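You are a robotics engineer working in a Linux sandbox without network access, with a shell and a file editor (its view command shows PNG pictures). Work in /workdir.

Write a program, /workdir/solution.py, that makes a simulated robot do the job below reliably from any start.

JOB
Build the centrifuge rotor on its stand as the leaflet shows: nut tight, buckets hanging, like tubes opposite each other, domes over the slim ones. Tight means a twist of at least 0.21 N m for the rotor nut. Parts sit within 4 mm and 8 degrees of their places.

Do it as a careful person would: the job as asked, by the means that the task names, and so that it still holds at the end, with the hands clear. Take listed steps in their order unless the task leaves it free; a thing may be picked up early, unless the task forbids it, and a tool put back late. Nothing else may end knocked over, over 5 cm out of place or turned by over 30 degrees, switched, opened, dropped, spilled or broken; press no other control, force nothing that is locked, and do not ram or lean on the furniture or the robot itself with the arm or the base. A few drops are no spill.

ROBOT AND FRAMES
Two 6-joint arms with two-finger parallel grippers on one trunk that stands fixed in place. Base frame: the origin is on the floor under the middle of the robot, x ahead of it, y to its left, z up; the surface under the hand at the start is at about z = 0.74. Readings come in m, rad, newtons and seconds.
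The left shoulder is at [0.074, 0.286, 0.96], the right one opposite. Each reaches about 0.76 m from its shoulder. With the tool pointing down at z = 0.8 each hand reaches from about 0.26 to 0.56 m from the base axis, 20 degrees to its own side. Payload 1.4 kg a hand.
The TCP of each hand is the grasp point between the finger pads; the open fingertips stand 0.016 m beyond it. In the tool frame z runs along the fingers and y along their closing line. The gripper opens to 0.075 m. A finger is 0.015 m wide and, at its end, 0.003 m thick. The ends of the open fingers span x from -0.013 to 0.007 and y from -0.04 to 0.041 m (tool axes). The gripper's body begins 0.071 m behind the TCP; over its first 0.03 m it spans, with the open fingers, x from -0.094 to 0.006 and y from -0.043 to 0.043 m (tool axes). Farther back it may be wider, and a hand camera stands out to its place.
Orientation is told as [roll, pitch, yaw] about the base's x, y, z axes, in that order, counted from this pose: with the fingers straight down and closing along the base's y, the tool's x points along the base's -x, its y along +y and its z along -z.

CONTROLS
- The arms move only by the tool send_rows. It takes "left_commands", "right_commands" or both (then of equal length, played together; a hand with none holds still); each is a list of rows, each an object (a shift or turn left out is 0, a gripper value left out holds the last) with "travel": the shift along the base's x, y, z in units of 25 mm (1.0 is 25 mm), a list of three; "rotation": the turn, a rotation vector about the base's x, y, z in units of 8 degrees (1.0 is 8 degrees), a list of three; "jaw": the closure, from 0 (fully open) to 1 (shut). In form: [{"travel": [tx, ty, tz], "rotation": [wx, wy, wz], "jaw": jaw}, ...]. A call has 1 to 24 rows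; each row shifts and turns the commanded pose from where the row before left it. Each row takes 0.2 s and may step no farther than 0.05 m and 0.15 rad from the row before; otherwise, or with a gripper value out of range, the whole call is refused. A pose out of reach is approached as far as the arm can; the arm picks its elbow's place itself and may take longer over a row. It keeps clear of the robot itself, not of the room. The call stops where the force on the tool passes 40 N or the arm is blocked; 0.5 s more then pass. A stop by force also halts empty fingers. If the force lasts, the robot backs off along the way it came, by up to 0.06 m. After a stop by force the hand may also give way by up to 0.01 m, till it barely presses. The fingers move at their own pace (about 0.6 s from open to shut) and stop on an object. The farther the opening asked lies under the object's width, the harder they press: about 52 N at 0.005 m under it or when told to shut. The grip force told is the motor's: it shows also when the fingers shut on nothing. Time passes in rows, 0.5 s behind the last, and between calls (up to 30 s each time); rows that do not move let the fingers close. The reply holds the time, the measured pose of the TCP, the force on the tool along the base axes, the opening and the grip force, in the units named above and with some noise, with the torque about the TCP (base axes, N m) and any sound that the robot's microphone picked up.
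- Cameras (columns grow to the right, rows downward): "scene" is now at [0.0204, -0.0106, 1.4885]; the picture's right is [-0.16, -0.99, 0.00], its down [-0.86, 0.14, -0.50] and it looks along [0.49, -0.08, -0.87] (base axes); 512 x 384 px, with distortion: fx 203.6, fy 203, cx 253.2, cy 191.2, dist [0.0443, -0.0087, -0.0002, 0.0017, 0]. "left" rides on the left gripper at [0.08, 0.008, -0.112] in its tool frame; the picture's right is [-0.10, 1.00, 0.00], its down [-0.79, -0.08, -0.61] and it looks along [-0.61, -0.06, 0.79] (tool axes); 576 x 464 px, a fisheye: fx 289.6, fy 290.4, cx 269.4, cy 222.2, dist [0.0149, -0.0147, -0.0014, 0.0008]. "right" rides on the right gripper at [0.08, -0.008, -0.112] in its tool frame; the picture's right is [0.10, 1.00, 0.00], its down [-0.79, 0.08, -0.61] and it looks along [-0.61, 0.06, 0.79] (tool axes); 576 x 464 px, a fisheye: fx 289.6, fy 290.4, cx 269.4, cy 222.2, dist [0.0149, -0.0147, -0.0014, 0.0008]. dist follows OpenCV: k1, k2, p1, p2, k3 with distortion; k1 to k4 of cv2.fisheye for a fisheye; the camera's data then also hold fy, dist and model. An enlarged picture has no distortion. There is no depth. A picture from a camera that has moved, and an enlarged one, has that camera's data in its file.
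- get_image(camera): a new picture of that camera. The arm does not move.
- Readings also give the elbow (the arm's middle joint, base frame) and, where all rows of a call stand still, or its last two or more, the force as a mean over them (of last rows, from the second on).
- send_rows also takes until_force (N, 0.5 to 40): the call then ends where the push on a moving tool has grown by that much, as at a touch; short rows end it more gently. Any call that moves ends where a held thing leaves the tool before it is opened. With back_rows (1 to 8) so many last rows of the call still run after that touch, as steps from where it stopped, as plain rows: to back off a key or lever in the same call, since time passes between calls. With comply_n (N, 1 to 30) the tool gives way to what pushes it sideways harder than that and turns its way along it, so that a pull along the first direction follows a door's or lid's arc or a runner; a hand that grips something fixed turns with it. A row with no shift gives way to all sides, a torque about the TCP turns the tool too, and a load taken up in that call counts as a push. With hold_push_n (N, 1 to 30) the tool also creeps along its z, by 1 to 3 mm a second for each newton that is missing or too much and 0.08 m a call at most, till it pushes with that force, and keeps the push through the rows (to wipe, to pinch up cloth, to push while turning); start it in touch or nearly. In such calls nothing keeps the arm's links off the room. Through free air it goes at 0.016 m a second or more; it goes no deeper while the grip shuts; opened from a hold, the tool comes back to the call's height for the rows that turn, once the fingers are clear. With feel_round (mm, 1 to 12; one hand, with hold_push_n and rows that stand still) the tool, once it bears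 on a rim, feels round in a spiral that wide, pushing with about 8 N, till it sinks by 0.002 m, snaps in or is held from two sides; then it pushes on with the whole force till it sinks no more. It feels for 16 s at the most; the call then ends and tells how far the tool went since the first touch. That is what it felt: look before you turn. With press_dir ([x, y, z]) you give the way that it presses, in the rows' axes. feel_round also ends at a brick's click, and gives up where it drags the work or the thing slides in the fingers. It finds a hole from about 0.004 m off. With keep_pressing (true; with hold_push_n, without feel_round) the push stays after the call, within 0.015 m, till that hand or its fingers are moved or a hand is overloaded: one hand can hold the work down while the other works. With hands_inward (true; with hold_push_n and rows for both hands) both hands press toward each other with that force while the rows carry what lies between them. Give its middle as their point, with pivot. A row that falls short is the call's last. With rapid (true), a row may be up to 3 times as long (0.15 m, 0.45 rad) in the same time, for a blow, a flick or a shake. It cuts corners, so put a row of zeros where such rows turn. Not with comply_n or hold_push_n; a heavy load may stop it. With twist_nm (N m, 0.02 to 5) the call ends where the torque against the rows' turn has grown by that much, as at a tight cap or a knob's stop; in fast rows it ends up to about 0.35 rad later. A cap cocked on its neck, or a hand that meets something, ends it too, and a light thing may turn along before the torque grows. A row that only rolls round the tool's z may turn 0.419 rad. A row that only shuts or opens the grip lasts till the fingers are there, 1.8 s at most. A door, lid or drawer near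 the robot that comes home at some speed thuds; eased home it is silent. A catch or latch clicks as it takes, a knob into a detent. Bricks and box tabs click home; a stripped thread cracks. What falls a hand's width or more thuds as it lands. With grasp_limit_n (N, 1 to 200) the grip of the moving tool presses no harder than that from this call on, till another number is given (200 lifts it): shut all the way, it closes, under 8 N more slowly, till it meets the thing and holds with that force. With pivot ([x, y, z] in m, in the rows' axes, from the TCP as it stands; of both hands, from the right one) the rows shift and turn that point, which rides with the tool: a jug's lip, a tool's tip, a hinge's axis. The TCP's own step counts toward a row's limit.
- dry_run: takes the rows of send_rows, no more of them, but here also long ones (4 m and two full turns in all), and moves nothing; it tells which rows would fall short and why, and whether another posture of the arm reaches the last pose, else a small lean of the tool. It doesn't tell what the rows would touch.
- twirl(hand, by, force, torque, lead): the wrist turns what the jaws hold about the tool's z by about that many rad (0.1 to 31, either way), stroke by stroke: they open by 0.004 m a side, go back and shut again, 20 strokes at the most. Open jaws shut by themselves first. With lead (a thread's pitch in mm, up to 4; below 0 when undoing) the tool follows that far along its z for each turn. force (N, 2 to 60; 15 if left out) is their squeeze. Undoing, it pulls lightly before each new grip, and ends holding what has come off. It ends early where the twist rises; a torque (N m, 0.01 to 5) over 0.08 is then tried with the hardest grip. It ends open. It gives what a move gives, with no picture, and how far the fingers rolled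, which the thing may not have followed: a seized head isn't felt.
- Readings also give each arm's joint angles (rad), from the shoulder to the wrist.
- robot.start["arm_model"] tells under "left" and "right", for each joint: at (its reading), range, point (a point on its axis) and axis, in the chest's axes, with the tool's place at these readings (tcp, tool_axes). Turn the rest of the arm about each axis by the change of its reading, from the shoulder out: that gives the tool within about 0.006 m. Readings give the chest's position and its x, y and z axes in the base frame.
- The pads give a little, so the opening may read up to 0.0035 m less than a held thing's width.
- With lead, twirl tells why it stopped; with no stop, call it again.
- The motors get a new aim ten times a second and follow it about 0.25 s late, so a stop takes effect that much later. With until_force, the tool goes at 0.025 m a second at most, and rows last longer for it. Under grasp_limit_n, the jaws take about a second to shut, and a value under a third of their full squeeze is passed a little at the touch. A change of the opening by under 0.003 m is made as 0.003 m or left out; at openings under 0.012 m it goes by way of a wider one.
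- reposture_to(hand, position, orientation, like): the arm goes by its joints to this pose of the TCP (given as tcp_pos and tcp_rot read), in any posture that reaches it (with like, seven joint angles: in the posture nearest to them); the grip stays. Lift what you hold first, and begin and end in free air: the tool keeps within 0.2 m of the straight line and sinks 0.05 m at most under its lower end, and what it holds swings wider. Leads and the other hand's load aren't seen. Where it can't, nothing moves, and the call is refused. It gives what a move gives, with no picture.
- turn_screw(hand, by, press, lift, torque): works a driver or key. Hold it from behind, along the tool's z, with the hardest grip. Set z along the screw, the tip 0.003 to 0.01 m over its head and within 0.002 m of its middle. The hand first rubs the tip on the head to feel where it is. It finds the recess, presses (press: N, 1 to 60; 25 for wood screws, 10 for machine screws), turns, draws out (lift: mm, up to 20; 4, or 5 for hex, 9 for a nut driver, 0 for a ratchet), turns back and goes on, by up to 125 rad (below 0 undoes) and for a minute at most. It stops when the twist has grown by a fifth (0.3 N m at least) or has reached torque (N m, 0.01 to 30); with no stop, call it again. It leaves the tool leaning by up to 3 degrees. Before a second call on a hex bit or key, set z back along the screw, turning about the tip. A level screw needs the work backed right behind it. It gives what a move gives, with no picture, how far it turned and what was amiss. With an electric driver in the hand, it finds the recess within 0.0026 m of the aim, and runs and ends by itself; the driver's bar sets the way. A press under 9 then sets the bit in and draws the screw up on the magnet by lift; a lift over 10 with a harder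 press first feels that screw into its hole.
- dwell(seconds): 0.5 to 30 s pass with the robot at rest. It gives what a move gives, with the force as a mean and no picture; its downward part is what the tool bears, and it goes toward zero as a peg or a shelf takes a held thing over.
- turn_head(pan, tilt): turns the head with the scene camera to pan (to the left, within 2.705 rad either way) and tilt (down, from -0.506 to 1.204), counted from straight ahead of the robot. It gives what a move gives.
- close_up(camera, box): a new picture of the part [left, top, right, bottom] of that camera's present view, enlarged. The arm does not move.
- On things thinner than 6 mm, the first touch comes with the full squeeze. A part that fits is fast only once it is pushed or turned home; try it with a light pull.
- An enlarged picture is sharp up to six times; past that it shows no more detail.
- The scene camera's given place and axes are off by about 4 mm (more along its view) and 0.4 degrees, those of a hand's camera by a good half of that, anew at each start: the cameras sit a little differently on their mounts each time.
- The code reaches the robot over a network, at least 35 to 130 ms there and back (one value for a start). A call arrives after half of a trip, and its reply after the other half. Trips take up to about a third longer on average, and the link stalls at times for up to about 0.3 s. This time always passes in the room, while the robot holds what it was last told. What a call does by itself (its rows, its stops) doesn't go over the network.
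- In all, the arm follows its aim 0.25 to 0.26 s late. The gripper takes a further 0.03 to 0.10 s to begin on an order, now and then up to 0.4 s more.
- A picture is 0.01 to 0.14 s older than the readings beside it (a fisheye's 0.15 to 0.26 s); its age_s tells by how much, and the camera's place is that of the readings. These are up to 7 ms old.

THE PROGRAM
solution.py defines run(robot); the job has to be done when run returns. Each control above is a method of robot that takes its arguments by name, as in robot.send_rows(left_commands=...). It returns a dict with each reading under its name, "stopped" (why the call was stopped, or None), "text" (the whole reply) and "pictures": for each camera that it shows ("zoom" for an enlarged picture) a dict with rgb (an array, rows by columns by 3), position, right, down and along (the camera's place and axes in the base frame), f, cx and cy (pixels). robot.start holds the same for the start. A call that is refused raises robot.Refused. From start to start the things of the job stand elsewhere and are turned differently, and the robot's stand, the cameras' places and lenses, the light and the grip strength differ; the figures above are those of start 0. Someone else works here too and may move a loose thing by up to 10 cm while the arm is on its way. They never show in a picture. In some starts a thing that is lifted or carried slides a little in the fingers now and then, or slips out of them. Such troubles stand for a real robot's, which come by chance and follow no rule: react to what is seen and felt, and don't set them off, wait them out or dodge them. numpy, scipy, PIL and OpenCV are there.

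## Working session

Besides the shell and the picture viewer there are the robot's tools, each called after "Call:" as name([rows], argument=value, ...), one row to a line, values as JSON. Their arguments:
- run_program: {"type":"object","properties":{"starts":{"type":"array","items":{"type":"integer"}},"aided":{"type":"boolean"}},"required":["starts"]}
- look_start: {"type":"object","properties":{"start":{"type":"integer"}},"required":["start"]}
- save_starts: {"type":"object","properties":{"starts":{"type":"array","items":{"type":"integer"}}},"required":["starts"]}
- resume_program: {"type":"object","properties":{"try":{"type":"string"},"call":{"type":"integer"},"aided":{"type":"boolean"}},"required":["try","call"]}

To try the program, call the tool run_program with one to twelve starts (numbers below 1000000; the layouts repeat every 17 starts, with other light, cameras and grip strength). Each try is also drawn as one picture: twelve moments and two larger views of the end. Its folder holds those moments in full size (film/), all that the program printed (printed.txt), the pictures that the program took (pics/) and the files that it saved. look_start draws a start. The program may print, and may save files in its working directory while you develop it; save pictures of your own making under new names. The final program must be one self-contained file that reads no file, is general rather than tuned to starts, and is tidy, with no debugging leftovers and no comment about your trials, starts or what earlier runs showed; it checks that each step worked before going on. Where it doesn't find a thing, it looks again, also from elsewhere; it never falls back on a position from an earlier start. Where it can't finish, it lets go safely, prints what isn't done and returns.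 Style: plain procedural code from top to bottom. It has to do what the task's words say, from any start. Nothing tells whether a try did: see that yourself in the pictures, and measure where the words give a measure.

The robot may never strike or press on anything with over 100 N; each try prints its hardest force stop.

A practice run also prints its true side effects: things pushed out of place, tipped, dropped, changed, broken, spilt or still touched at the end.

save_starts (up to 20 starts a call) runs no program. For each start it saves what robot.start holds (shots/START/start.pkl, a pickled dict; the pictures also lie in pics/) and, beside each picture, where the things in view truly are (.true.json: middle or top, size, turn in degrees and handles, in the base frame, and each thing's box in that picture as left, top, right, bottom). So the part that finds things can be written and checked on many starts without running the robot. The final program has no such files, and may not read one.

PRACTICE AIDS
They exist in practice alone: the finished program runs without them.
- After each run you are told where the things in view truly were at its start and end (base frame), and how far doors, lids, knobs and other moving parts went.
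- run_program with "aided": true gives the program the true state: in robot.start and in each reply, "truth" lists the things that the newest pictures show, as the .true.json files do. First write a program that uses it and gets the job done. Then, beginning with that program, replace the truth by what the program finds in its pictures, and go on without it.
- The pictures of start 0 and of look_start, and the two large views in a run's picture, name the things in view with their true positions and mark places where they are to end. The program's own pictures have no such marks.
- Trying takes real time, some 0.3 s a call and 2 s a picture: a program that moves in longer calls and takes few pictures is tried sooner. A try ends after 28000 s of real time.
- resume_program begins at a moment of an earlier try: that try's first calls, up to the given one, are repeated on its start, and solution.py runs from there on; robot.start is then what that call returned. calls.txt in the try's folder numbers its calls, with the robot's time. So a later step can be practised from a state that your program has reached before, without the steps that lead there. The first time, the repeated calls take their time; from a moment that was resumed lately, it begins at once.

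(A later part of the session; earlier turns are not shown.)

```bash
cd /workdir && sed -n 1,300p src/c_vision.py
```

```text
# ---------------------------------------------------------------- what is known of the things

def add_thing(kind, pose, spread, hand=None):
    """Starts to track a thing. Its pose is in the base frame, or in the tool's while a hand has it."""
    size = len(world['cov'])
    world['cov'] = np.pad(world['cov'], (0, 6))
    thing = dict(SHAPES[kind], kind=kind, slot=slice(size, size + 6), mounted=False, keyed=False)
    world['things'].append(thing)
    set_pose(thing, pose, spread, hand)
    return thing


def set_pose(thing, pose, spread, hand=None):
    """Forgets where a thing was, and expects it within the spread of this pose."""
    world['cov'][thing['slot']] = world['cov'][:, thing['slot']] = 0
    thing.update(pose=pose, hand=hand, match=None, doubt=np.zeros(6))
    doubt(thing, spread)


def doubt(thing, spread):
    """Allows for a thing having moved: (sideways, up, tilt, turn) in mm and degrees."""
    sideways, up, tilt, turn = spread
    sigma = np.array([sideways * MM, sideways * MM, up * MM, tilt * DEG, tilt * DEG, turn * DEG])
    thing['doubt'] = np.hypot(thing['doubt'], sigma)
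    world['cov'][thing['slot'], thing['slot']] += own_covariance(thing, sigma)


def own_covariance(thing, sigma):
    axes = np.kron(np.eye(2), thing['pose'][:3, :3] if thing['hand'] else np.eye(3))
    return axes * sigma ** 2 @ axes.T


def forget(thing):
    world['things'] = [other for other in world['things'] if other is not thing]


def known(thing):
    return any(other is thing for other in world['things'])


def of_kind(kind, mounted=None):
    return [thing for thing in world['things'] if thing['kind'] == kind and mounted in (None, thing['mounted'])]


def lacking(kind):
    return len(of_kind(kind)) < COUNTS[kind]


def loose(thing):
    return not thing['hand'] and not thing['mounted']


def fallen(thing):
    """Whether a thing lies on its side or stands on its head."""
    return not thing['hand'] and thing['pose'][2, 2] < 0.7


def lying(thing):
    return fallen(thing) and thing['pose'][2, 2] > -0.7


def snapshot():
    return world['errors'].copy(), world['cov'].copy(), [(thing, dict(thing)) for thing in world['things']]


def restore(state):
    world.update(errors=state[0], cov=state[1], things=[thing for thing, _ in state[2]])
    for thing, contents in state[2]:
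        thing.update(contents)


def pose_of(thing, tool):
    return tool @ thing['pose'] if thing['hand'] else thing['pose']


def loosen_arm(side, reading):
    """Lets the posture's own error fade as the arm moves on."""
    step = twist_between(world['looked from'][side], reading)
    kept = np.exp(-0.02 - np.linalg.norm(step[:3]) / 0.25 - np.linalg.norm(step[3:]) / 1.2) ** 0.5
    rest = np.arange(ARM_SLOT[side].stop - 6, ARM_SLOT[side].stop)
    world['errors'][rest] *= kept
    world['cov'][rest] *= kept
    world['cov'][:, rest] *= kept
    world['cov'][rest, rest] += (1 - kept ** 2) * ARM_SPREAD[-6:] ** 2
    world['looked from'][side] = reading
    for thing in world['things']:
        if not thing['hand']:
            world['cov'][thing['slot'], thing['slot']] += np.diag([1, 1, 0.1, 0, 0, 0]) * (1 - kept) * MM ** 2


# ---------------------------------------------------------------- pictures

def camera_pose(picture):
    axes = np.c_[picture['right'], picture['down'], picture['along']]
    return frame(picture['position'], Rotation.from_matrix(axes).as_matrix())


def project(picture, camera, points):
    """Pixels of points; those behind the camera land far outside the picture."""
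    x, y, z = np.moveaxis((points - camera[:3, 3]) @ camera[:3, :3], -1, 0)
    if 'dist' in picture:
        radius = np.maximum(np.hypot(x, y), 1e-9)
        angle = np.arctan2(radius, z)
        scale = angle * np.polyval(np.r_[picture['dist'][::-1], 1], np.minimum(angle, 1.2) ** 2) / radius
    else:
        scale = 1 / np.maximum(z, 1e-4)
    return np.stack([picture['f'] * x * scale + picture['cx'], picture.get('fy', picture['f']) * y * scale + picture['cy']], -1)


def lookup(image, pixels):
    return cv2.remap(image, pixels.astype(np.float32), None, cv2.INTER_LINEAR)


def free_of_gripper(side, picture):
    """1 where the picture shows the room, 0 on the own gripper and in the lens's dark corners."""
    rows, columns = picture['rgb'].shape[:2]
    free = np.zeros((rows, columns), np.uint8)
    free[3:-3, 3:-3] = 1
    if 'dist' in picture:
        y, x = np.ogrid[:rows, :columns]
        free[np.hypot(x - picture['cx'], y - picture['cy']) > 1.03 * picture['f']] = 0
    half = opening(side) / MM / 2
    slices = [[[[x, sign * y, z] for x in (far - 1.5, 7) for y in (half - 1, half + thickness + 1.5)]
               for z, far, thickness in np.vstack([FINGER[0] + [1, 0, 0], FINGER[1:], [-70, -80, 16]])] for sign in (1, -1)]
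    solids = [a + b for finger in slices for a, b in zip(finger, finger[1:])]
    solids += [[[x, y, z] for x in (-94, 8) for y in (-50, 0, 50) for z in (-58, -110)]]
    for solid in solids:
        pixels = project(picture, world['mount'][side], placed(world['fingers'][side]['pose'], np.array(solid) * MM))
        cv2.fillConvexPoly(free, cv2.convexHull(np.clip(pixels, -9000, 9000).round().astype(np.int32)), 0)
    return free.astype(np.float32)


def prepare(side, picture):
    """Adds the tool's reading, the gradients and the fields of edge direction at three blurs."""
    picture = dict(picture, side=side, reading=camera_pose(picture) @ np.linalg.inv(world['mount'][side]))
    picture['smooth'] = cv2.GaussianBlur(picture['rgb'].astype(np.float32), (0, 0), 1.0)
    level = cv2.blur(cv2.blur(picture['smooth'].mean(2), (15, 15)), (15, 15))[..., None] + 20
    gx, gy = (cv2.Sobel(picture['smooth'], cv2.CV_32F, dx, 1 - dx, scale=1 / 8) / level for dx in (1, 0))
    picture.update(gx=gx, gy=gy, free=free_of_gripper(side, picture))
    gx, gy = gx - cv2.blur(gx, (13, 13)), gy - cv2.blur(gy, (13, 13))
    xx, xy, yy = (cv2.transform(a * b, np.ones((1, 3))) for a, b in ((gx, gx), (gx, gy), (gy, gy)))
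    strength = np.sqrt(xx + yy) + 1e-6
    weight = (strength / (cv2.dilate(strength, np.ones((7, 7))) + 0.012)) ** 3
    if not world['fingers'][side]['doubt'].any():
        weight *= picture['free']
    field = np.dstack([xx - yy, 2 * xy]) * (weight / strength ** 2)[..., None]
    picture['fields'] = [cv2.GaussianBlur(field, (0, 0), blur) * np.hypot(1, blur) for blur in (4, 2, 0.8)]
    return picture


def viewpoint(picture):
    """The true poses of the tool and its camera, as far as they are known."""
    tool = true_pose(picture['side'], picture['reading'])
    return tool, tool @ world['mount'][picture['side']]


def hidden(points, eye, thing, pose):
    """Which points the thing's solids hide from the eye."""
    inside = 0.5 * MM
    start = (points - pose[:3, 3]) @ pose[:3, :3]
    ray = (eye - points) @ pose[:3, :3] + 1e-9
    radius, foot, top = thing['walls'].T[:, :, None]
    a, b = (ray[:, :2] ** 2).sum(1), (start[:, :2] * ray[:, :2]).sum(1)
    half = np.sqrt(np.maximum(b * b - a * ((start[:, :2] ** 2).sum(1) - (radius - inside) ** 2), 0))
    levels = np.sort([(foot + inside - start[:, 2]) / ray[:, 2], (top - inside - start[:, 2]) / ray[:, 2]], axis=0)
    behind = np.maximum((-b - half) / a, levels[0]).clip(0) < np.minimum((half - b) / a, levels[1]).clip(None, 1)
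    low, high = (thing['boxes'][:, None, 0] + inside - start) / ray, (thing['boxes'][:, None, 1] - inside - start) / ray
    boxed = np.minimum(low, high).max(2).clip(0) < np.maximum(low, high).min(2).clip(None, 1)
    return behind.any(0) | boxed.any(0)


def contour(thing, pose, eye, keys_only):
    """A thing's own edges and the outlines of its walls, without those that it hides itself."""
    local = (eye - pose[:3, 3]) @ pose[:3, :3]
    pins = [moved(pin, outline((local - pin[:3, 3]) @ pin[:3, :3], 4.55, 27, 38.5, 1.2)) for pin in thing['pins']]
    edges = np.vstack([thing['keys']] + pins)
    if not keys_only:
        keys = [edges[::2 if pins else 1]] if thing['keyed'] else []
        edges = np.vstack([thing['below' if local[2] < 0 else 'edges']] + [outline(local, *wall) for wall in thing['walls'] / MM] + keys)
    return edges[~hidden(placed(pose, edges[:, :3]), eye, thing, pose)]


def visible_edges(picture, thing, keys_only=False):
    tool, camera = viewpoint(picture)
    pose, eye = pose_of(thing, tool), camera[:3, 3]
    edges = contour(thing, pose, eye, keys_only)
    points = placed(pose, edges[:, :3])
    pixels = project(picture, camera, points)
    shown = lookup(picture['free'], pixels[None])[0] > 0.9
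    if thing['kind'] == 'fingers':
        shown = ((pixels > 3) & (pixels < np.array(picture['free'].shape[::-1]) - 3)).all(1) & (opening(picture['side']) > 0.0745)
    if thing['kind'].endswith('tube') and not thing['hand'] and not fallen(thing):
        shown &= points[:, 2] > TABLE + 0.065
    for other in world['things']:
        if other['slot'] != thing['slot'] and other['hand'] in (None, picture['side']) and shown.any():
            shown[shown] = ~hidden(points[shown], eye, other, pose_of(other, tool))
    return edges[shown]


def linearised(picture, thing, edges):
    """Pixels and normals of a thing's edges, and how the pixels move with the thing and with the arm's errors."""
    tool, camera = viewpoint(picture)
    pose = pose_of(thing, tool)
    points = placed(pose, edges[:, :3])
    pixels = project(picture, camera, points)
    slope = np.stack([project(picture, camera, points + step) - pixels for step in 1e-5 * np.eye(3)], 1) / 1e-5
    normals = unit(np.einsum('nk,nkp->np', edges[:, 3:] @ pose[:3, :3].T, slope))[:, ::-1] * [1, -1]
    slope = slope.transpose(0, 2, 1)
    own = np.concatenate([slope, np.cross((points - pose[:3, 3])[:, None], slope)], 2)
    if thing['hand']:
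        return pixels, normals, own @ np.kron(np.eye(2), tool[:3, :3]), np.zeros((len(edges), 2, ARM_SIZE))
    arm = -np.concatenate([slope, np.cross((points - tool[:3, 3])[:, None], slope)], 2)
    return pixels, normals, own, arm @ error_basis(picture['side'], picture['reading'])


def facing(normals):
    """Edge directions in the form of the picture's fields."""
    x, y = np.moveaxis(normals, -1, 0)
    return np.stack([x * x - y * y, 2 * x * y], -1).astype(np.float32)


def best_shift(picture, pixels, normals, slopes, covariance):
    """Searches widely for the change of state that lays the edges best on the picture's."""
    rng = np.random.default_rng(0)
    some = rng.permutation(len(pixels))[:240]
    pixels, normals, slopes = pixels[some], normals[some], slopes[some]
    variance, axes = np.linalg.eigh(covariance)
    root = axes * np.sqrt(variance.clip(0))
    _, sizes, modes = np.linalg.svd(np.einsum('np,npk->nk', normals, slopes) @ root / np.sqrt(len(some)), full_matrices=False)
    modes = root @ modes[:6][sizes[:6] > 0.5].T
    if not modes.size:
        return np.zeros(len(root))
    moves = (slopes @ modes).astype(np.float32)
    tries = rng.normal(size=(1500, modes.shape[1])) * rng.uniform(0.3, 1.4, (1500, 1))
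    for level, jitter in ((0, 3.0), (0, 2.0), (1, 1.2), (2, 0.6), (2, 0)):
        found = lookup(picture['fields'][level], pixels + np.tensordot(tries.astype(np.float32), moves, (1, 2)))
        score = found.reshape(len(tries), -1) @ facing(normals).ravel() / len(some) - 0.004 * (tries ** 2).sum(1)
        best = tries[np.argsort(-score)[:25]]
        tries = np.repeat(best, 16, 0)
        tries = np.vstack([best, tries + rng.normal(size=tries.shape) * np.minimum(jitter / sizes[:modes.shape[1]], 0.6)])
    return modes @ tries[0]


def gradients(picture, pixels, normals, steps):
    """The picture's gradient across and along each edge, at these steps along its normal."""
    probes = pixels[:, None] + normals[:, None] * steps[:, None]
    gx, gy = lookup(picture['gx'], probes), lookup(picture['gy'], probes)
    nx, ny = normals.T[:, :, None, None]
    return np.linalg.norm(gx * nx + gy * ny, axis=2), np.linalg.norm(gy * nx - gx * ny, axis=2)


def edge_offsets(picture, pixels, normals, window):
    """How far along each normal the picture has a fitting edge, and whether it has one."""
    steps = np.arange(-np.ceil(window) - 0.5, np.ceil(window) + 0.6, 0.5)
    across, along = gradients(picture, pixels, normals, steps)
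    before, here, after = across[:, :-2], across[:, 1:-1], across[:, 2:]
    peaks = (here > before) & (here >= after) & (here > 2.2 * along[:, 1:-1]) & (here > 0.012)
    score = peaks * np.sqrt(here) * np.exp(-0.5 * (steps[1:-1] / (0.6 * window)) ** 2)
    best = np.arange(len(pixels)), score.argmax(1)
    between = (before[best] - after[best]) / np.minimum(before[best] - 2 * here[best] + after[best], -1e-9)
    return steps[1:-1][best[1]] + 0.25 * between.clip(-1, 1), score[best] > 0


def shift_state(before, change):
    errors, poses = before
    world['errors'] = errors + change[:len(errors)]
    for thing, pose in poses:
        thing['pose'] = nudged(pose, change[thing['slot']])


def in_view(picture, things):
    views = [(thing, visible_edges(picture, thing)) for thing in things if thing['hand'] in (None, picture['side'])]
    return [(thing, edges) for thing, edges in views if len(edges) >= 16]


def fit(picture, things):
    """Lays the things' edges on the picture's: an iterated Kalman step on their poses and the arm's errors.

    Each thing's 'match' becomes the share of its edges that were found, or None if it is not in view.
    """
    arm, cov = ARM_SLOT[picture['side']], world['cov']
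    before = world['errors'].copy(), [(thing, thing['pose']) for thing in world['things']]
    change = np.zeros(len(cov))
    views = in_view(picture, things)
    steady = [(thing, edges) for thing, edges in views if not thing['hand'] and not thing['doubt'].any()]
    if steady:
        parts = [linearised(picture, thing, edges) for thing, edges in steady]
        slopes = [np.zeros((len(part[0]), 2, len(cov))) for part in parts]
        for (thing, _), part, slope in zip(steady, parts, slopes):
            slope[..., thing['slot']], slope[..., arm] = part[2:]
        change = best_shift(picture, np.vstack([p[0] for p in parts]), np.vstack([p[1] for p in parts]), np.vstack(slopes), cov)
        shift_state(before, change)
    for thing, edges in views:
        if thing['doubt'].any():
            spread = own_covariance(thing, thing['doubt'])
            change[thing['slot']] += best_shift(picture, *linearised(picture, thing, edges)[:3], spread)
    shift_state(before, change)
    for thing in things:
        thing['match'] = None
    views = in_view(picture, [thing for thing, _ in views])
```

```bash
cd /workdir && sed -n 300,580p src/c_vision.py
```

```text
    views = in_view(picture, [thing for thing, _ in views])
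    for window in (4, 3, 2, 2, 2, 1.5):
        information, pull = np.zeros_like(cov), np.zeros(len(cov))
        for thing, edges in views:
            pixels, normals, own, by_arm = linearised(picture, thing, edges)
            slope = np.einsum('np,npk->nk', normals, np.concatenate([own, by_arm], 2))
            per_mm = np.linalg.norm(slope[:, :3], axis=1) * MM
            scale = max(1, 0.35 * np.median(per_mm))
            offsets, found = edge_offsets(picture, pixels, normals, window * scale)
            thing['match'] = np.mean(found & (abs(offsets) < 1.5 * scale))
            if window < 3 and thing['match'] < MATCH:
                continue
            weight = found / (1 + (2.5 * offsets / window / scale) ** 2) / (0.4 ** 2 + (0.15 * per_mm) ** 2) / (1 + len(edges) / 30)
            slots = np.r_[thing['slot'], arm]
            information[np.ix_(slots, slots)] += slope.T * weight @ slope
            pull[slots] += slope.T @ (weight * offsets)
        after = np.linalg.solve(np.eye(len(cov)) + cov @ information, cov)
        change = after @ (pull + information @ change)
        shift_state(before, change)
    world['cov'] = (after + after.T) / 2
    for thing, _ in views:
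        if thing['match'] >= MATCH:
            thing['doubt'] = np.zeros(6)


def key_score(picture, thing, edges, slack):
    """How well a thing's keys lie on the picture's edges when all may shift together by the slack (pixels)."""
    shifts = np.stack(np.meshgrid(*[np.arange(-slack, slack + 1)] * 2), -1).reshape(-1, 1, 2)
    pixels, normals, _, _ = linearised(picture, thing, edges)
    return (lookup(picture['fields'][2], pixels + shifts) * facing(normals)).sum((1, 2)).max()


def pin_score(picture, thing, edges, slack):
    """The same for the faint pins, which count only for what they show beyond the plain wall below them."""
    strengths = []
    for drop in (0, 22, 34):
        pixels, normals, _, _ = linearised(picture, thing, edges - np.r_[drop * MM * UP, 0, 0, 0])
        across, along = gradients(picture, pixels, normals, np.arange(-slack, slack + 1))
        strength = (across - 1.5 * along).max(1).clip(0)
        strengths.append(strength / (strength + 0.01))
    return (strengths[0] - np.maximum(*strengths[1:])).sum()


def find_turn(picture, thing, slack=2):
    """Tries the turns of a thing that has keys, finely round a known one, and takes the best if it stands out."""
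    angles = np.arange(-30, 31) * DEG if thing['keyed'] else np.arange(0, thing['period'], 2.5 * DEG)
    trials = [dict(thing, pose=thing['pose'] @ frame([0, 0, 0], turned(angle))) for angle in angles]
    views = [(trial, visible_edges(picture, trial, keys_only=True)) for trial in trials]
    score = pin_score if thing['pins'] else key_score
    scores = np.array([score(picture, *view, slack) / np.sqrt(len(view[1])) if len(view[1]) > 8 else 0 for view in views])
    others = scores[abs(wrapped(angles - angles[scores.argmax()], thing['period'])) > 14 * DEG]
    if scores.max() > (max(1.3 * others.max(), 1.2) if thing['pins'] else 0):
        thing.update(pose=trials[scores.argmax()]['pose'], keyed=True)
        doubt(thing, (0, 0, 0, 2 + slack / 2))


def colour_masks(picture):
    """For each colour, where the picture has it outside the things that are known."""
    tool, camera = viewpoint(picture)
    table = np.stack(np.meshgrid(np.arange(0.3, 0.6, 0.01), np.arange(-0.5, 0.45, 0.01), [TABLE]), -1)[:, :, 0]
    pixels = project(picture, camera, table)
    shades = lookup(picture['smooth'], pixels)[lookup(picture['free'], pixels) > 0.9]
    if len(shades) < 50:
        shades = picture['smooth'][picture['free'] > 0]
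    white = np.median(shades[shades.sum(1) >= np.median(shades.sum(1))], axis=0)
    tint = np.log((picture['smooth'] + 8) / (white + 8)) @ np.float32([[1 / 3, 1, 0], [1 / 3, -1, -1], [1 / 3, 0, 1]])
    return {name: cv2.inRange(tint, *limits) / np.float32(255) * picture['free'] for name, limits in COLOURS.items()}


def unexplained(picture):
    tool, camera = viewpoint(picture)
    left = picture['free'].copy()
    for thing in world['things']:
        if seen(thing) and thing['hand'] in (None, picture['side']):
            for radius, foot, top in thing['walls'] / MM:
                rims = np.r_[ring(radius, foot), ring(radius, top)][:, :3]
                pixels = project(picture, camera, placed(pose_of(thing, tool), rims))
                cv2.fillConvexPoly(left, cv2.convexHull(np.clip(pixels, -9000, 9000).round().astype(np.int32)), 0)
    return left


def colour_score(picture, masks, left, part, places):
    """How well the colours agree with the part standing at each of the places: 1 at best."""
    camera = viewpoint(picture)[1]
    poses = frame(places, turned(np.arctan2(*(camera[:3, 3] - places).T[1::-1])))
    shares = [lookup(masks[colour] * left, project(picture, camera, placed(poses, points))).mean(1)
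              for colour, points in part['marks'] + [(part['marks'][0][0], part['clear'])]]
    return np.minimum(shares[0], 2 * shares[-2]) - 0.8 * shares[-1]


def room_for(kind, places):
    """Whether a part could stand at each of the places without overlapping a known one."""
    free = np.ones(len(places), bool)
    for other in world['things']:
        if loose(other) and not lying(other):
            least = min(SHAPES[kind]['radius'], 0.04) + min(other['radius'], 0.04) - 6 * MM
            free &= np.linalg.norm(places[:, :2] - other['pose'][:2, 3], axis=1) > least
    return free


def likely_places(picture, masks, left, kind):
    """Places on the table where the colours speak for a thing of this kind, the best first."""
    part, camera = SHAPES[kind], viewpoint(picture)[1]
    colour, points = part['marks'][0]
    foot = TABLE + (4 * MM if kind.endswith('tube') else 0)
    places = np.stack(np.meshgrid(np.arange(0.2, 0.78, 0.005), np.arange(-0.64, 0.55, 0.005), [foot]), -1).reshape(-1, 3)
    places = places[(np.linalg.norm(places - camera[:3, 3], axis=1) < 0.55) & room_for(kind, places)]
    pixels = project(picture, camera, places + points[:, 2].mean() * UP)
    places = places[lookup(cv2.blur(masks[colour] * left, (25, 25)), pixels[None])[0] > 0.05]
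    score = colour_score(picture, masks, left, part, places) if len(places) else np.zeros(1)
    best = []
    while len(best) < 5 and score.max() > 0.6:
        best.append(places[score.argmax()])
        score[np.linalg.norm(places - best[-1], axis=1) < 0.03] = 0
    return best


def discover(picture):
    """Looks for the things that are still missing, by colour, and keeps those whose edges fit."""
    masks = colour_masks(picture)
    for kind in COUNTS:
        left = unexplained(picture)
        for place in likely_places(picture, masks, left, kind) if lacking(kind) else []:
            if not lacking(kind) or not room_for(kind, place[None])[0]:
                continue
            before = snapshot()
            thing = add_thing(kind, frame(place), (5, 0.5, 1.5, 0) if kind.endswith('tube') else (5, 0.2, 0.1, 0))
            world['cov'][thing['slot'], thing['slot']] += own_covariance(thing, np.array([0.05, 0.05, 0, 0, 0, 0]))
            if kind == 'yoke':
                find_turn(picture, thing, slack=6)
            fit(picture, [thing])
            place = thing['pose'][None, :3, 3]
            if (thing['match'] or 0) > MATCH + 0.1 and colour_score(picture, masks, left, thing, place)[0] > 0.6:
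                left = unexplained(picture)
            else:
                restore(before)


def outline_score(picture, left, part, middles):
    """How well the picture's edges show both sides and both ends of a part that lies or stands round each of the middles."""
    camera, field = viewpoint(picture)[1], picture['fields'][0] * left[..., None]
    angle = np.r_[np.repeat([0, np.pi], 5), np.tile(np.linspace(0.6, np.pi - 0.6, 5), 2)][:, None]
    along = np.r_[np.tile(np.linspace(-0.4, 0.4, 5), 2), np.repeat([-0.5, 0.5], 5)][:, None]
    scores = []
    for axis in [*turned(np.arange(16) * np.pi / 16)[:, 0], UP]:
        across = unit(np.cross(axis, camera[:3, 3] - middles))[:, None]
        toward = np.cross(across, axis)
        points = middles[:, None] + part['height'] * along * axis + part['radius'] * (np.cos(angle) * across + np.sin(angle) * toward)
        ways = np.where(abs(along) < 0.5, axis, np.cos(angle) * toward - np.sin(angle) * across)
        pixels = project(picture, camera, points)
        normals = unit(project(picture, camera, points + 0.1 * MM * ways) - pixels)[..., ::-1] * [1, -1]
        shown = (lookup(field, pixels) * facing(normals)).reshape(len(middles), 4, -1).sum(2)
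        scores.append(shown.min(1) + 0.5 * shown.mean(1))
    return np.max(scores, axis=0)


def fallen_spots(picture, kind):
    """Where a part may lie, the best place first: told by its colour or, for the plain buckets, by the outline."""
    part, camera, left = SHAPES[kind], viewpoint(picture)[1], unexplained(picture)
    grid = np.stack(np.meshgrid(np.arange(0.24, 0.82, 0.005), np.arange(-0.64, 0.55, 0.005), [TABLE + part['radius']]), -1)[:, :, 0]
    pixels, away = project(picture, camera, grid), np.linalg.norm(grid - camera[:3, 3], axis=2)
    if kind == 'bucket':
        score = lookup(left, pixels) * (away < 0.6) * (grid[..., 0] < 0.7)
        score[score > 0] = 0.8 * outline_score(picture, left, part, grid[score > 0]) if score.any() else 0
    else:
        share = lookup(colour_masks(picture)[part['marks'][0][0]] * left, pixels)
        score = cv2.GaussianBlur(share, (0, 0), 120 * part['radius']) * (away < 0.65)
    best = []
    while len(best) < 4 and score.max() > 0.3:
        best.append(grid.reshape(-1, 3)[score.argmax()])
        score[np.linalg.norm(grid - best[-1], axis=2) < 0.05] = 0
    return best


def ways_to_rest(kind, eye, spot):
    """The poses at which the eye sees a part's middle (a tube's cap) at the spot.

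    The part may lie in any direction, stand on the table or on another thing, or stand on its head.
    """
    part, solids = SHAPES[kind], columns()
    height = part['height'] * (0.96 if kind.endswith('tube') else 0.5)
    level = frame(spot, turned(np.arange(16) * np.pi / 8) @ ON_ITS_SIDE) @ frame(-height * UP)
    marks = spot + np.outer(np.r_[solids[:, 3] + height, TABLE + part['height'] - height] - spot[2], (eye - spot) / (eye - spot)[2])
    borne = (np.linalg.norm(marks[:-1, :2] - solids[:, :2], axis=1) < solids[:, 2]) & (solids[:, 2] > 0.02)
    return [*level, *frame(marks[:-1][borne] - height * UP), frame(marks[-1] + height * UP, np.diag([1, -1, -1]))]


def evidence(picture, thing):
    """How many more places on a thing's outline show an edge than show none; edges that overlap count once."""
    pixels, normals, own, _ = linearised(picture, thing, visible_edges(picture, thing))
    per_mm = np.median(np.linalg.norm(own[:, 0, :3], axis=1)) * MM
    found = edge_offsets(picture, pixels, normals, 1.5 * max(1, 0.35 * per_mm))[1]
    places = np.unique(pixels // (4 * per_mm), axis=0, return_inverse=True)[1].ravel()
    return (2 * np.bincount(places, found) / np.bincount(places) - 1).sum()


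def identify(picture, kind, poses, spread):
    """Tries a part in each of the poses and keeps the one with the most evidence, if that fits well."""
    before = snapshot()
    outcomes = [(20, before, None)]
    for pose in poses:
        thing = add_thing(kind, pose, spread)
        fit(picture, [thing])
        if (thing['match'] or 0) > MATCH + 0.05:
            outcomes.append((evidence(picture, thing), snapshot(), thing))
        restore(before)
    _, best, thing = max(outcomes, key=lambda outcome: outcome[0])
    restore(best)
    return thing


def look(side, focus=None, radius=0.075):
    """Takes a picture, of everything or enlarged on a ball round the focus, and fits the known things to it."""
    time.sleep(0.3)
    lens, camera = world['lens'][side], tool_now(side) @ world['mount'][side]
    half = np.inf if focus is None else lens['f'] * np.arctan(radius / np.linalg.norm(focus - camera[:3, 3]))
    if half > 190:
        picture = world['robot'].get_image(camera=side)['pictures'][side]
    else:
        middle = np.clip(project(lens, camera, focus), half, lens['size'] - half)
        picture = world['robot'].close_up(camera=side, box=np.r_[middle - half, middle + half].tolist())['pictures']['zoom']
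    if world['fingers'][side]['doubt'].any():
        fit(prepare(side, picture), [world['fingers'][side]])
    picture = prepare(side, picture)
    world['bias'][side] += 0.15 * (np.linalg.inv(world['reading'][side]) @ picture['reading'])[:3, 3]
    world['reading'][side] = picture['reading']
    loosen_arm(side, picture['reading'])
    fit(picture, world['things'])
    return picture


def look_again(picture, thing, spread):
    """Searches a picture more widely for a thing that fits it poorly, and keeps the better fit."""
    before, match = snapshot(), thing['match'] or 0
    if match < 0.62:
        doubt(thing, spread)
        fit(picture, [thing])
        if (thing['match'] or 0) < max(match + 0.1, MATCH + 0.1):
            restore(before)


def look_at(side, thing, spread):
    """An enlarged look at one thing, which may have moved by the spread."""
    picture = look(side, point_on(thing, 700 * thing['height']), max(0.08, 1.15 * thing['radius']))
    look_again(picture, thing, spread)
    return picture


def missed(thing):
    """Whether the last picture should have shown a thing and did not."""
    return thing['match'] is not None and thing['match'] < MATCH


def seen(thing):
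    return thing['match'] is not None and thing['match'] >= MATCH


def shows_colour(picture, thing):
    """Whether the top of a brightly coloured thing has its colour; edges alone might be those of what holds it."""
    colour, points = thing['marks'][0]
    pixels = project(picture, viewpoint(picture)[1], placed(thing['pose'], points[points[:, 2] > thing['height'] - 3 * MM]))
    return colour not in ('yellow', 'blue', 'red') or lookup(colour_masks(picture)[colour], pixels[None]).mean() > 0.3


def point_on(thing, height):
    """The point of a thing's axis at this height (mm) over its foot."""
    pose = tool_now(thing['hand']) @ thing['pose'] if thing['hand'] else thing['pose']
    return pose[:3, 3] + height * MM * pose[:3, 2]


def resting_pose(thing):
    """A thing's pose without its turn about its own axis and without a slight lean, kept true at its top."""
    azimuth, lean = np.arctan2(*thing['pose'][1::-1, 2]), np.arccos(np.clip(thing['pose'][2, 2], -1, 1))
    slight = wrapped(lean, np.pi / 2)
    axes = turned(azimuth) @ rotation([0, lean - slight * (abs(slight) < 6 * DEG), 0])
    axes = axes if fallen(thing) else axes @ turned(-azimuth)
    return frame(point_on(thing, 1000 * thing['height']) - thing['height'] * axes[:, 2], axes)
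```

```bash
cd /workdir && cat src/d_motion.py src/e_plan.py
```

```text
# ---------------------------------------------------------------- keeping clear

def columns(skip=()):
    """The rack, the things and the table as upright columns: x, y, radius, top."""
    found = [[*place[:2], 0.038, TABLE + 0.063] for kind, place in world['homes'].values() if kind.endswith('tube')]
    for thing in world['things']:
        if not thing['hand'] and not any(thing is other for other in skip):
            for radius, foot, top in thing['walls']:
                for x, y, z in placed(thing['pose'], np.outer(np.linspace(top, foot, 5 if fallen(thing) else 1), UP)):
                    found.append([x, y, radius, z + radius * lying(thing)])
            for box in thing['boxes']:
                corners = placed(thing['pose'], box)
                found.append([*corners.mean(0)[:2], np.linalg.norm((box[1] - box[0])[:2]) / 2, corners[:, 2].max()])
    return np.array(found + [[0, 0, 9, TABLE]])


def axis_of(thing, poses):
    """Points along a thing's axis, from its foot to its top, at each of the poses."""
    return placed(poses, np.outer(np.linspace(0, thing['height'], 6), UP))


def hand_points(gap):
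    """Points on the underside of the fingers (first array) and of the rest of the hand, in the tool frame."""
    half = gap / MM / 2
    fingers = [[x, sign * y, z] for z, far, thickness in FINGER for sign in (1, -1)
               for x, y in ((6, half), (6, half + thickness), (min(far - 3, 1.7 * far), half + thickness / 3))]
    fingers += [[-25, sign * (half + thickness), z] for z, _, thickness in FINGER[4:] for sign in (1, -1)]
    body = [[x, y, -68] for x in range(-94, 7, 25) for y in range(-50, 51, 25)] + [[x, 0, -115] for x in (30, 55)]
    body += [[x, y, z] for x in (-94, 6) for y in (-30, 0, 30) for z in (-95, -125, -165, -210)]
    camera = [[87 + x, y, -121 + z] for x, z in ((16, 0), (0, 16), (-16, 0), (0, -16)) for y in (-20, 0, 20)]
    return np.array(fingers) * MM, np.array(body + camera) * MM


def gaps(points, solids):
    """How far each point lies beside each column and above it."""
    beside = np.hypot(points[..., None, 0] - solids[:, 0], points[..., None, 1] - solids[:, 1]) - solids[:, 2]
    return beside, points[..., None, 2] - solids[:, 3]


def clearance(poses, gap, skip=()):
    """How far the hand stays from other things and the trunk at each pose. The fingers' height is known best."""
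    solids = np.vstack([columns(skip), [0, 0, 0.16, 2]])
    least = []
    for points, trust in zip(hand_points(gap), (5, 1)):
        beside, above = gaps(placed(poses, points), solids)
        least.append(np.maximum(beside, trust * above).min((-1, -2)))
    return np.minimum(*least)


def held_by(side):
    return next((thing for thing in world['things'] if thing['hand'] == side and thing['kind'] != 'fingers'), None)


def holds(side, kind):
    return -9 < opening(side) / MM - GRIPS[kind][0] < 2


def slipped(side):
    """Whether the hand should have a part and has not."""
    return held_by(side) is not None and not holds(side, held_by(side)['kind'])


def lift_needed(side, poses):
    """How much higher each pose must be for the hand and its load to pass well over everything."""
    points, load = np.vstack(hand_points(0.075)), held_by(side)
    if load:
        radii = load['radius'] / MM * np.array([0.2, 0.6, 1])
        rims = [ring(radius, height, 25) for radius in radii for height in (0, load['height'] / MM)]
        points = np.vstack([points, placed(load['pose'], np.vstack(rims)[:, :3])])
    beside, above = gaps(placed(poses, points), columns())
    return np.where(beside < 0.03, OVERHEAD - above, 0).max((-1, -2)).clip(0)


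# ---------------------------------------------------------------- moving

def command(side, steps, jaw=None, **options):
    """Sends twists as rows. Returns why the robot stopped, or None."""
    rows = [dict(travel=(step[:3] / 0.025).tolist(), rotation=(step[3:] / (8 * DEG)).tolist()) for step in steps]
    if jaw is not None:
        rows[0]['jaw'] = jaw
    for first in range(0, len(rows), 24):
        note(world['robot'].send_rows(**{side + '_commands': rows[first:first + 24]}, **options))
        stop = world['reply']['stopped'] or ('out of reach' if 'out of reach' in world['reply']['text'] else None)
        if stop:
            break
    return stop


def follow(side, poses, pace=0.03, jaw=None, rest=3, **options):
    """Moves the tool through true poses in straight legs of at most pace metres a row, and lets it come to rest."""
    readings = [world['reading'][side]] + [reading_for(side, pose) for pose in poses]
    steps = []
    for start, goal in zip(readings, readings[1:]):
        leg = twist_between(start, goal)
        count = int(max(np.linalg.norm(leg[:3]) / pace, np.linalg.norm(leg[3:]) / 0.14)) + 1
        steps += [leg / count] * count
    return command(side, steps + [np.zeros(6)] * rest, jaw, **options)


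def miss(side, goal):
    """How far the tool is from a pose, counting a degree as 1.5 mm."""
    error = twist_between(tool_now(side), goal)
    return np.linalg.norm(np.r_[error[:3], error[3:] * 1.5 * MM / DEG])


def settle(side, goal, within=1 * MM, tries=4, pace=0.02):
    """Moves straight to a pose and works off what the soft joints leave over."""
    for _ in range(tries):
        if miss(side, goal) < within or follow(side, [goal], pace):
            break
    return miss(side, goal) < 3 * within


def rise(side, goal):
    """Goes straight up to a pose; a load first takes up some of the way."""
    for _ in range(3):
        if goal[2, 3] - tool_now(side)[2, 3] < 6 * MM or follow(side, [goal]):
            break
    return goal[2, 3] - tool_now(side)[2, 3] < 12 * MM


def way_between(side, start, goal):
    """Poses from start to goal by the shortest turn, or wrist joint by wrist joint where that leaves more room."""
    leg = twist_between(start, goal)
    shares = np.linspace(0, 1, int(max(np.linalg.norm(leg[:2]) / 0.033, np.linalg.norm(leg[3:]) / 0.11)) + 3)
    shares -= 0.08 * np.sin(2 * np.pi * shares)
    direct = np.array([nudged(start, leg * share) for share in shares])
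    plane = turned(outward(side, start[:3, 3] + leg[:3] / 2))
    first, last = Rotation.from_matrix(plane.T @ direct[[0, -1], :3, :3] @ FINGERS_DOWN).as_euler('YXZ')
    axes = plane @ Rotation.from_euler('YXZ', first + np.outer(shares, last - first)).as_matrix() @ FINGERS_DOWN
    return max(direct, frame(direct[:, :3, 3], axes), key=lambda poses: min(posture(side, poses)[2].min().round(2), 0.1))


def travel(side, goal, gap=0.075):
    """Goes up, over everything that is in the way, and to the goal or as far above it as clears its neighbours.

    Empty fingers open to the gap on the way; a load is carried gently.
    """
    poses = way_between(side, tool_now(side), goal)
    needed = poses[:, 2, 3] + lift_needed(side, poses)
    heights = [min(needed[:k + 2].max(), needed[max(k - 1, 0):].max()) for k in range(len(poses))]
    path = [raised(pose, height - pose[2, 3]) for pose, height in zip(poses, heights)]
    pace, jaw = (0.025, None) if held_by(side) else (0.048, jaw_for(gap))
    return rise(side, path[0]) and not slipped(side) and not follow(side, path[1:], pace, jaw)


def jaw_for(gap):
    return float(np.clip(1 - gap / 0.075, 0, 1))


def open_to(side, gap):
    command(side, [np.zeros(6)], jaw_for(gap))


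def shut(side, force):
    command(side, [np.zeros(6)], 1.0, grasp_limit_n=force)


def park(side):
    pose = frame([0.26, 0.45 * SIGN[side], 1.02], tool_axes(0.15, 0))
    if miss(side, pose) > 0.04:
        travel(side, pose)


def take_turn(side):
    """Sends the other arm out of the way."""
    park('left' if side == 'right' else 'right')


# ---------------------------------------------------------------- choosing a grip

# Per part: its width at the grip and the fingertips' height over its foot (mm), and the squeeze (N).
GRIPS = {'yoke': (42, 19.5, 200), 'nut': (31, 4.5, 30), 'bucket': (50, 77.5, 40), 'dome': (51, 38, 20),
         'yellow adapter': (42.8, 81, 30), 'blue adapter': (42.8, 81, 30), 'slim tube': (21.6, 103, 20), 'wide tube': (34.6, 103, 20)}
TILTS = np.arange(8, 62, 4) * DEG
HEADINGS = np.arange(-150, 151, 5) * DEG


def make_seat(kind, support, over, offset, entry, release=1, play=3.5, turn=0):
    """Where a part belongs, in mm: upright, at an offset from a point on the axis of its support.

    The part first meets the support at the entry's height over the seat. It is let go at the release's height,
    or within the play above that if it is held up there.
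    """
    return dict(kind=kind, support=support, over=over, offset=np.array(offset, float), entry=entry, release=release,
                play=play, turn=turn, period=SHAPES[kind]['period'], lean=np.eye(3))


def seat_pose(seat):
    yaw = yaw_of(seat['support']['pose']) + seat['turn']
    return frame(point_on(seat['support'], seat['over']) + turned(yaw) @ seat['offset'] * MM, turned(yaw))


def table_seat(kind, pose):
    """A seat in which a loose part rests with this pose, on the table or in the rack."""
    stand, = of_kind('stand')
    offset = (pose[:3, 3] - point_on(stand, 0)) @ turned(yaw_of(stand['pose'])) / MM
    entry = 60 if kind.endswith('tube') and pose[2, 2] > 0.5 else 4
    return dict(make_seat(kind, stand, 0, offset, entry, release=0, play=12), period=0, lean=pose[:3, :3])


def gap_for(kind):
    return (GRIPS[kind][0] + 15) * MM


def grip_pose(kind, foot, tilt, heading):
    """The fingers' pose round a part that stands upright on this foot point."""
    axes = tool_axes(tilt, heading)
    tip = foot + np.multiply.outer(GRIPS[kind][1] * MM + 5 * MM * np.sin(tilt), UP)
    return frame(tip - axes @ [1 * MM, 0, 16 * MM], axes)


def all_grips(kind, foot):
    return grip_pose(kind, foot, *(grid.ravel() for grid in np.meshgrid(TILTS, HEADINGS, indexing='ij')))


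def room_at(side, kind, poses, lift, skip):
    """For each pose: 1 where the hand has ample reach and room, from there up to the lift; 0 at the limit.

    A pose counts for less where a grip like it has failed.
    """
    middle = poses[:, :3, 3].mean(0)
    usual = frame(middle, tool_axes(0.6, outward(side, middle)))
    offset = twist_between(usual, reading_for(side, usual))
    readings = frame(poses[:, :3, 3] + offset[:3], rotation(offset[3:]) @ poses[:, :3, :3])
    room = np.minimum(posture(side, readings)[2], posture(side, raised(readings, lift))[2]) / 0.3
    some = room > -0.3
    room[some] = np.minimum(room[some], clearance(poses[some], gap_for(kind), skip) / 0.015)
    tried = sum((abs(poses - pose)[:, :3] * [1, 1, 1, 15]).max((1, 2)) < 0.25 for pose in world['failed grips'])
    return np.minimum(room, 1) - 0.3 * tried


def grip_room(side, kind, foot, lift, skip):
    """The room for each tilt and heading round an upright part."""
    return room_at(side, kind, all_grips(kind, foot), lift, skip).reshape(len(TILTS), -1)


def grip_scores(side, kind, foot, lift, skip):
    """The room, less a little for an unusual tilt or heading."""
    return grip_room(side, kind, foot, lift, skip) - 0.08 * (HEADINGS - outward(side, foot)) ** 2 - 0.25 * abs(TILTS[:, None] - 0.4)


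def view_blocked(side, thing):
    """For each tilt and heading: whether other things hide a thing's top from the hand that comes down on it."""
    eyes = (raised(all_grips(thing['kind'], thing['pose'][:3, 3]), 0.02) @ world['mount'][side])[:, None, :3, 3]
    top = point_on(thing, 1000 * thing['height'])
    beside, above = gaps(top + (eyes - top) * np.linspace(0.2, 1, 6)[:, None], columns([thing]))
    return (np.maximum(beside, above) < 4 * MM).any((1, 2)).reshape(len(TILTS), -1)


def lift_for(thing):
    """How far a thing has to be lifted to clear its neighbours."""
    beside, above = gaps(axis_of(thing, thing['pose']), columns([thing]))
    return max(0.015 + thing['radius'] * lying(thing) - above[beside < thing['radius'] + 0.04].min(), 0.04)


def take_scores(side, thing):
    return grip_scores(side, thing['kind'], thing['pose'][:3, 3], lift_for(thing), [thing]) - 0.35 * view_blocked(side, thing)


def plan_grip(side, thing, seat):
    """The tilt and the headings for taking a thing and for setting it into its seat that leave the most room."""
    goal, take = seat_pose(seat), take_scores(side, thing)
    put = grip_scores(side, thing['kind'], goal[:3, 3] + (seat['release'] + 1) * MM * UP, (seat['entry'] + 15) * MM, [thing])
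    turn = HEADINGS - HEADINGS[:, None]
    score = np.minimum(take[:, :, None], put[:, None]) + 0.2 * (take[:, :, None] + put[:, None]) - 9 * (abs(turn) > 2.8)
    if seat['period']:
        score -= 9 * (abs(wrapped(turn - yaw_of(goal) + yaw_of(thing['pose']), seat['period'])) > 2.6 * DEG)
    tilt, first, second = np.unravel_index(score.argmax(), score.shape)
    grip = grip_pose(thing['kind'], np.zeros(3), TILTS[tilt], HEADINGS[first])
    return dict(side=side, thing=thing, seat=seat, score=score.max(), grip=grip, put=HEADINGS[second])


def room_beside_rotor(places):
    """How far places on the table lie from where the yoke's arms and the buckets will be."""
    ends = placed(of_kind('stand')[0]['pose'], np.array(QUARTERS)[:, :, 0] * 0.072)
    return np.linalg.norm(places[..., None, :2] - ends[:, :2], axis=-1).min(-1) - 0.044


def free_spots(thing):
    """Spots on the table, between places where parts have stood, and the room round each; the handiest first."""
    homes = np.array([[*place[:2], TABLE] for _, place in world['homes'].values()])
    spots = np.vstack([(share * homes + (1 - share) * homes[:, None]).reshape(-1, 3) for share in (0, 0.2, 0.35, 0.5)])
    room = np.minimum(gaps(spots, columns([thing])[:-1])[0].min(1), room_beside_rotor(spots) - 0.015)
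    effort = 0.05 * np.linalg.norm(spots - point_on(thing, 0), axis=1) + (spots[:, 0] - 0.5).clip(0)
    order = np.argsort(effort - np.minimum(room, 0.07))
    best = order[np.sort(np.unique(spots[order, :2] // 0.05, axis=0, return_index=True)[1])[:16]]
    return spots[best], room[best]


def empty_holes(kind):
    """The places in the rack where tubes of this kind have stood and none stands now."""
    tubes = [thing for thing in of_kind(kind) if not fallen(thing)]
    return np.array([place for other, place in world['homes'].values() if other == kind
                     and all(np.linalg.norm(point_on(tube, 0) - place) > 0.02 for tube in tubes)]).reshape(-1, 3)


def side_grips(kind):
    """Grips from above on a lying part, in the axes of its resting pose: at its top or further down, the hand either way round."""
    slants = np.arange(42, 139, 8) * DEG
    drops = {'nut': [0], 'dome': [0], 'slim tube': [0, 35, 70], 'wide tube': [0, 35, 70]}.get(kind, [0, 40, 68])
    grips = np.concatenate([grip_pose(kind, np.array([6, 0, -drop]) * MM, slants, 0) for drop in drops])
    if kind == 'bucket':  # not over the pins
        grips = grips[(grips[:, 2, 2] < 0) | (grips[:, 2, 3] < 0.05)]
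    return np.concatenate([grips, grips @ frame([0, 0, 0], turned(np.pi))])


def plan_recovery(side, thing, *gone):
    """A plan to stand a fallen part up, or else to lay it down elsewhere in a direction that allows this.

    The things that are named as gone do not count as being in the way.
    """
    kind, grips = thing['kind'], side_grips(thing['kind'])
    rolls = frame([0, 0, 0], turned((np.array([0, -10, 10, -20, 20]) if lying(thing) else np.arange(0, 360, 15)) * DEG))
    now = resting_pose(thing)
    yaws, (spots, room) = turned(np.arange(24) * 15 * DEG), free_spots(thing)
    feet = empty_holes(kind) if kind.endswith('tube') else spots[room > min(thing['radius'] + 0.025, room.max() - MM)]
    upright = frame(feet[:, None], yaws).reshape(-1, 4, 4)
    spots = spots[room > min(thing['height'] / 2 + 0.015, room.max() - MM)] + thing['radius'] * UP
    level = frame(spots[:, None], yaws @ ON_ITS_SIDE).reshape(-1, 4, 4) @ frame(-thing['height'] / 2 * UP)
    take, stand, lay = (np.array([room_at(side, kind, poses @ grip, lift, [thing, *gone]) for grip in grips])
                        for poses, lift in ((now @ rolls, lift_for(thing)), (upright, 0.07), (level, 0.07)))
    take -= 0.1 * abs(rolls[:, 0, 1]) * lying(thing)
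    roll, take = rolls[take.argmax(1)], take.max(1, keepdims=True)
    stand[(grips[:, 2, 2] > -0.35) | (grips[:, 2, 3] < 0.65 * thing['height'])] = -9
    afterward = np.minimum(lay, stand.max(1, keepdims=True)).max(0)
    goals, put = np.concatenate([upright, level]), np.hstack([stand, np.minimum(lay, afterward)])
    least = np.minimum(np.minimum(take, put), np.repeat([1, 0.4], [len(upright), len(level)]))
    ease = 0.01 * (goals[:, :3, :3] * now[:3, :3]).sum((1, 2)) - 0.1 * np.linalg.norm(goals[:, :3, 3] - now[:3, 3], axis=1)
    grip, goal = np.unravel_index((least + 0.1 * (take + put) + ease).argmax(), least.shape)
    return dict(side=side, thing=thing, seat=table_seat(kind, goals[goal]), score=least[grip, goal],
                grip=roll[grip] @ grips[grip], put=heading_of(grips[grip]))


def sides_near(thing):
    return sorted(SIGN, key=lambda side: distance_from(side, thing['pose']))


def plan_move(planner, thing, *seat):
    """A plan for the nearer arm, or for the other one if that has more room."""
    near, far = sides_near(thing)
    plan = planner(near, thing, *seat)
    return plan if plan['score'] > 0.3 else max(plan, planner(far, thing, *seat), key=lambda plan: plan['score'])


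def urgency(plan):
    """Far seats and far parts come first, so that the hand need not pass over the near ones."""
    far = 3 * distance_from(plan['side'], seat_pose(plan['seat'])) + distance_from(plan['side'], plan['thing']['pose'])
    return min(plan['score'], 0.8) + 0.1 * plan['score'] + far
```

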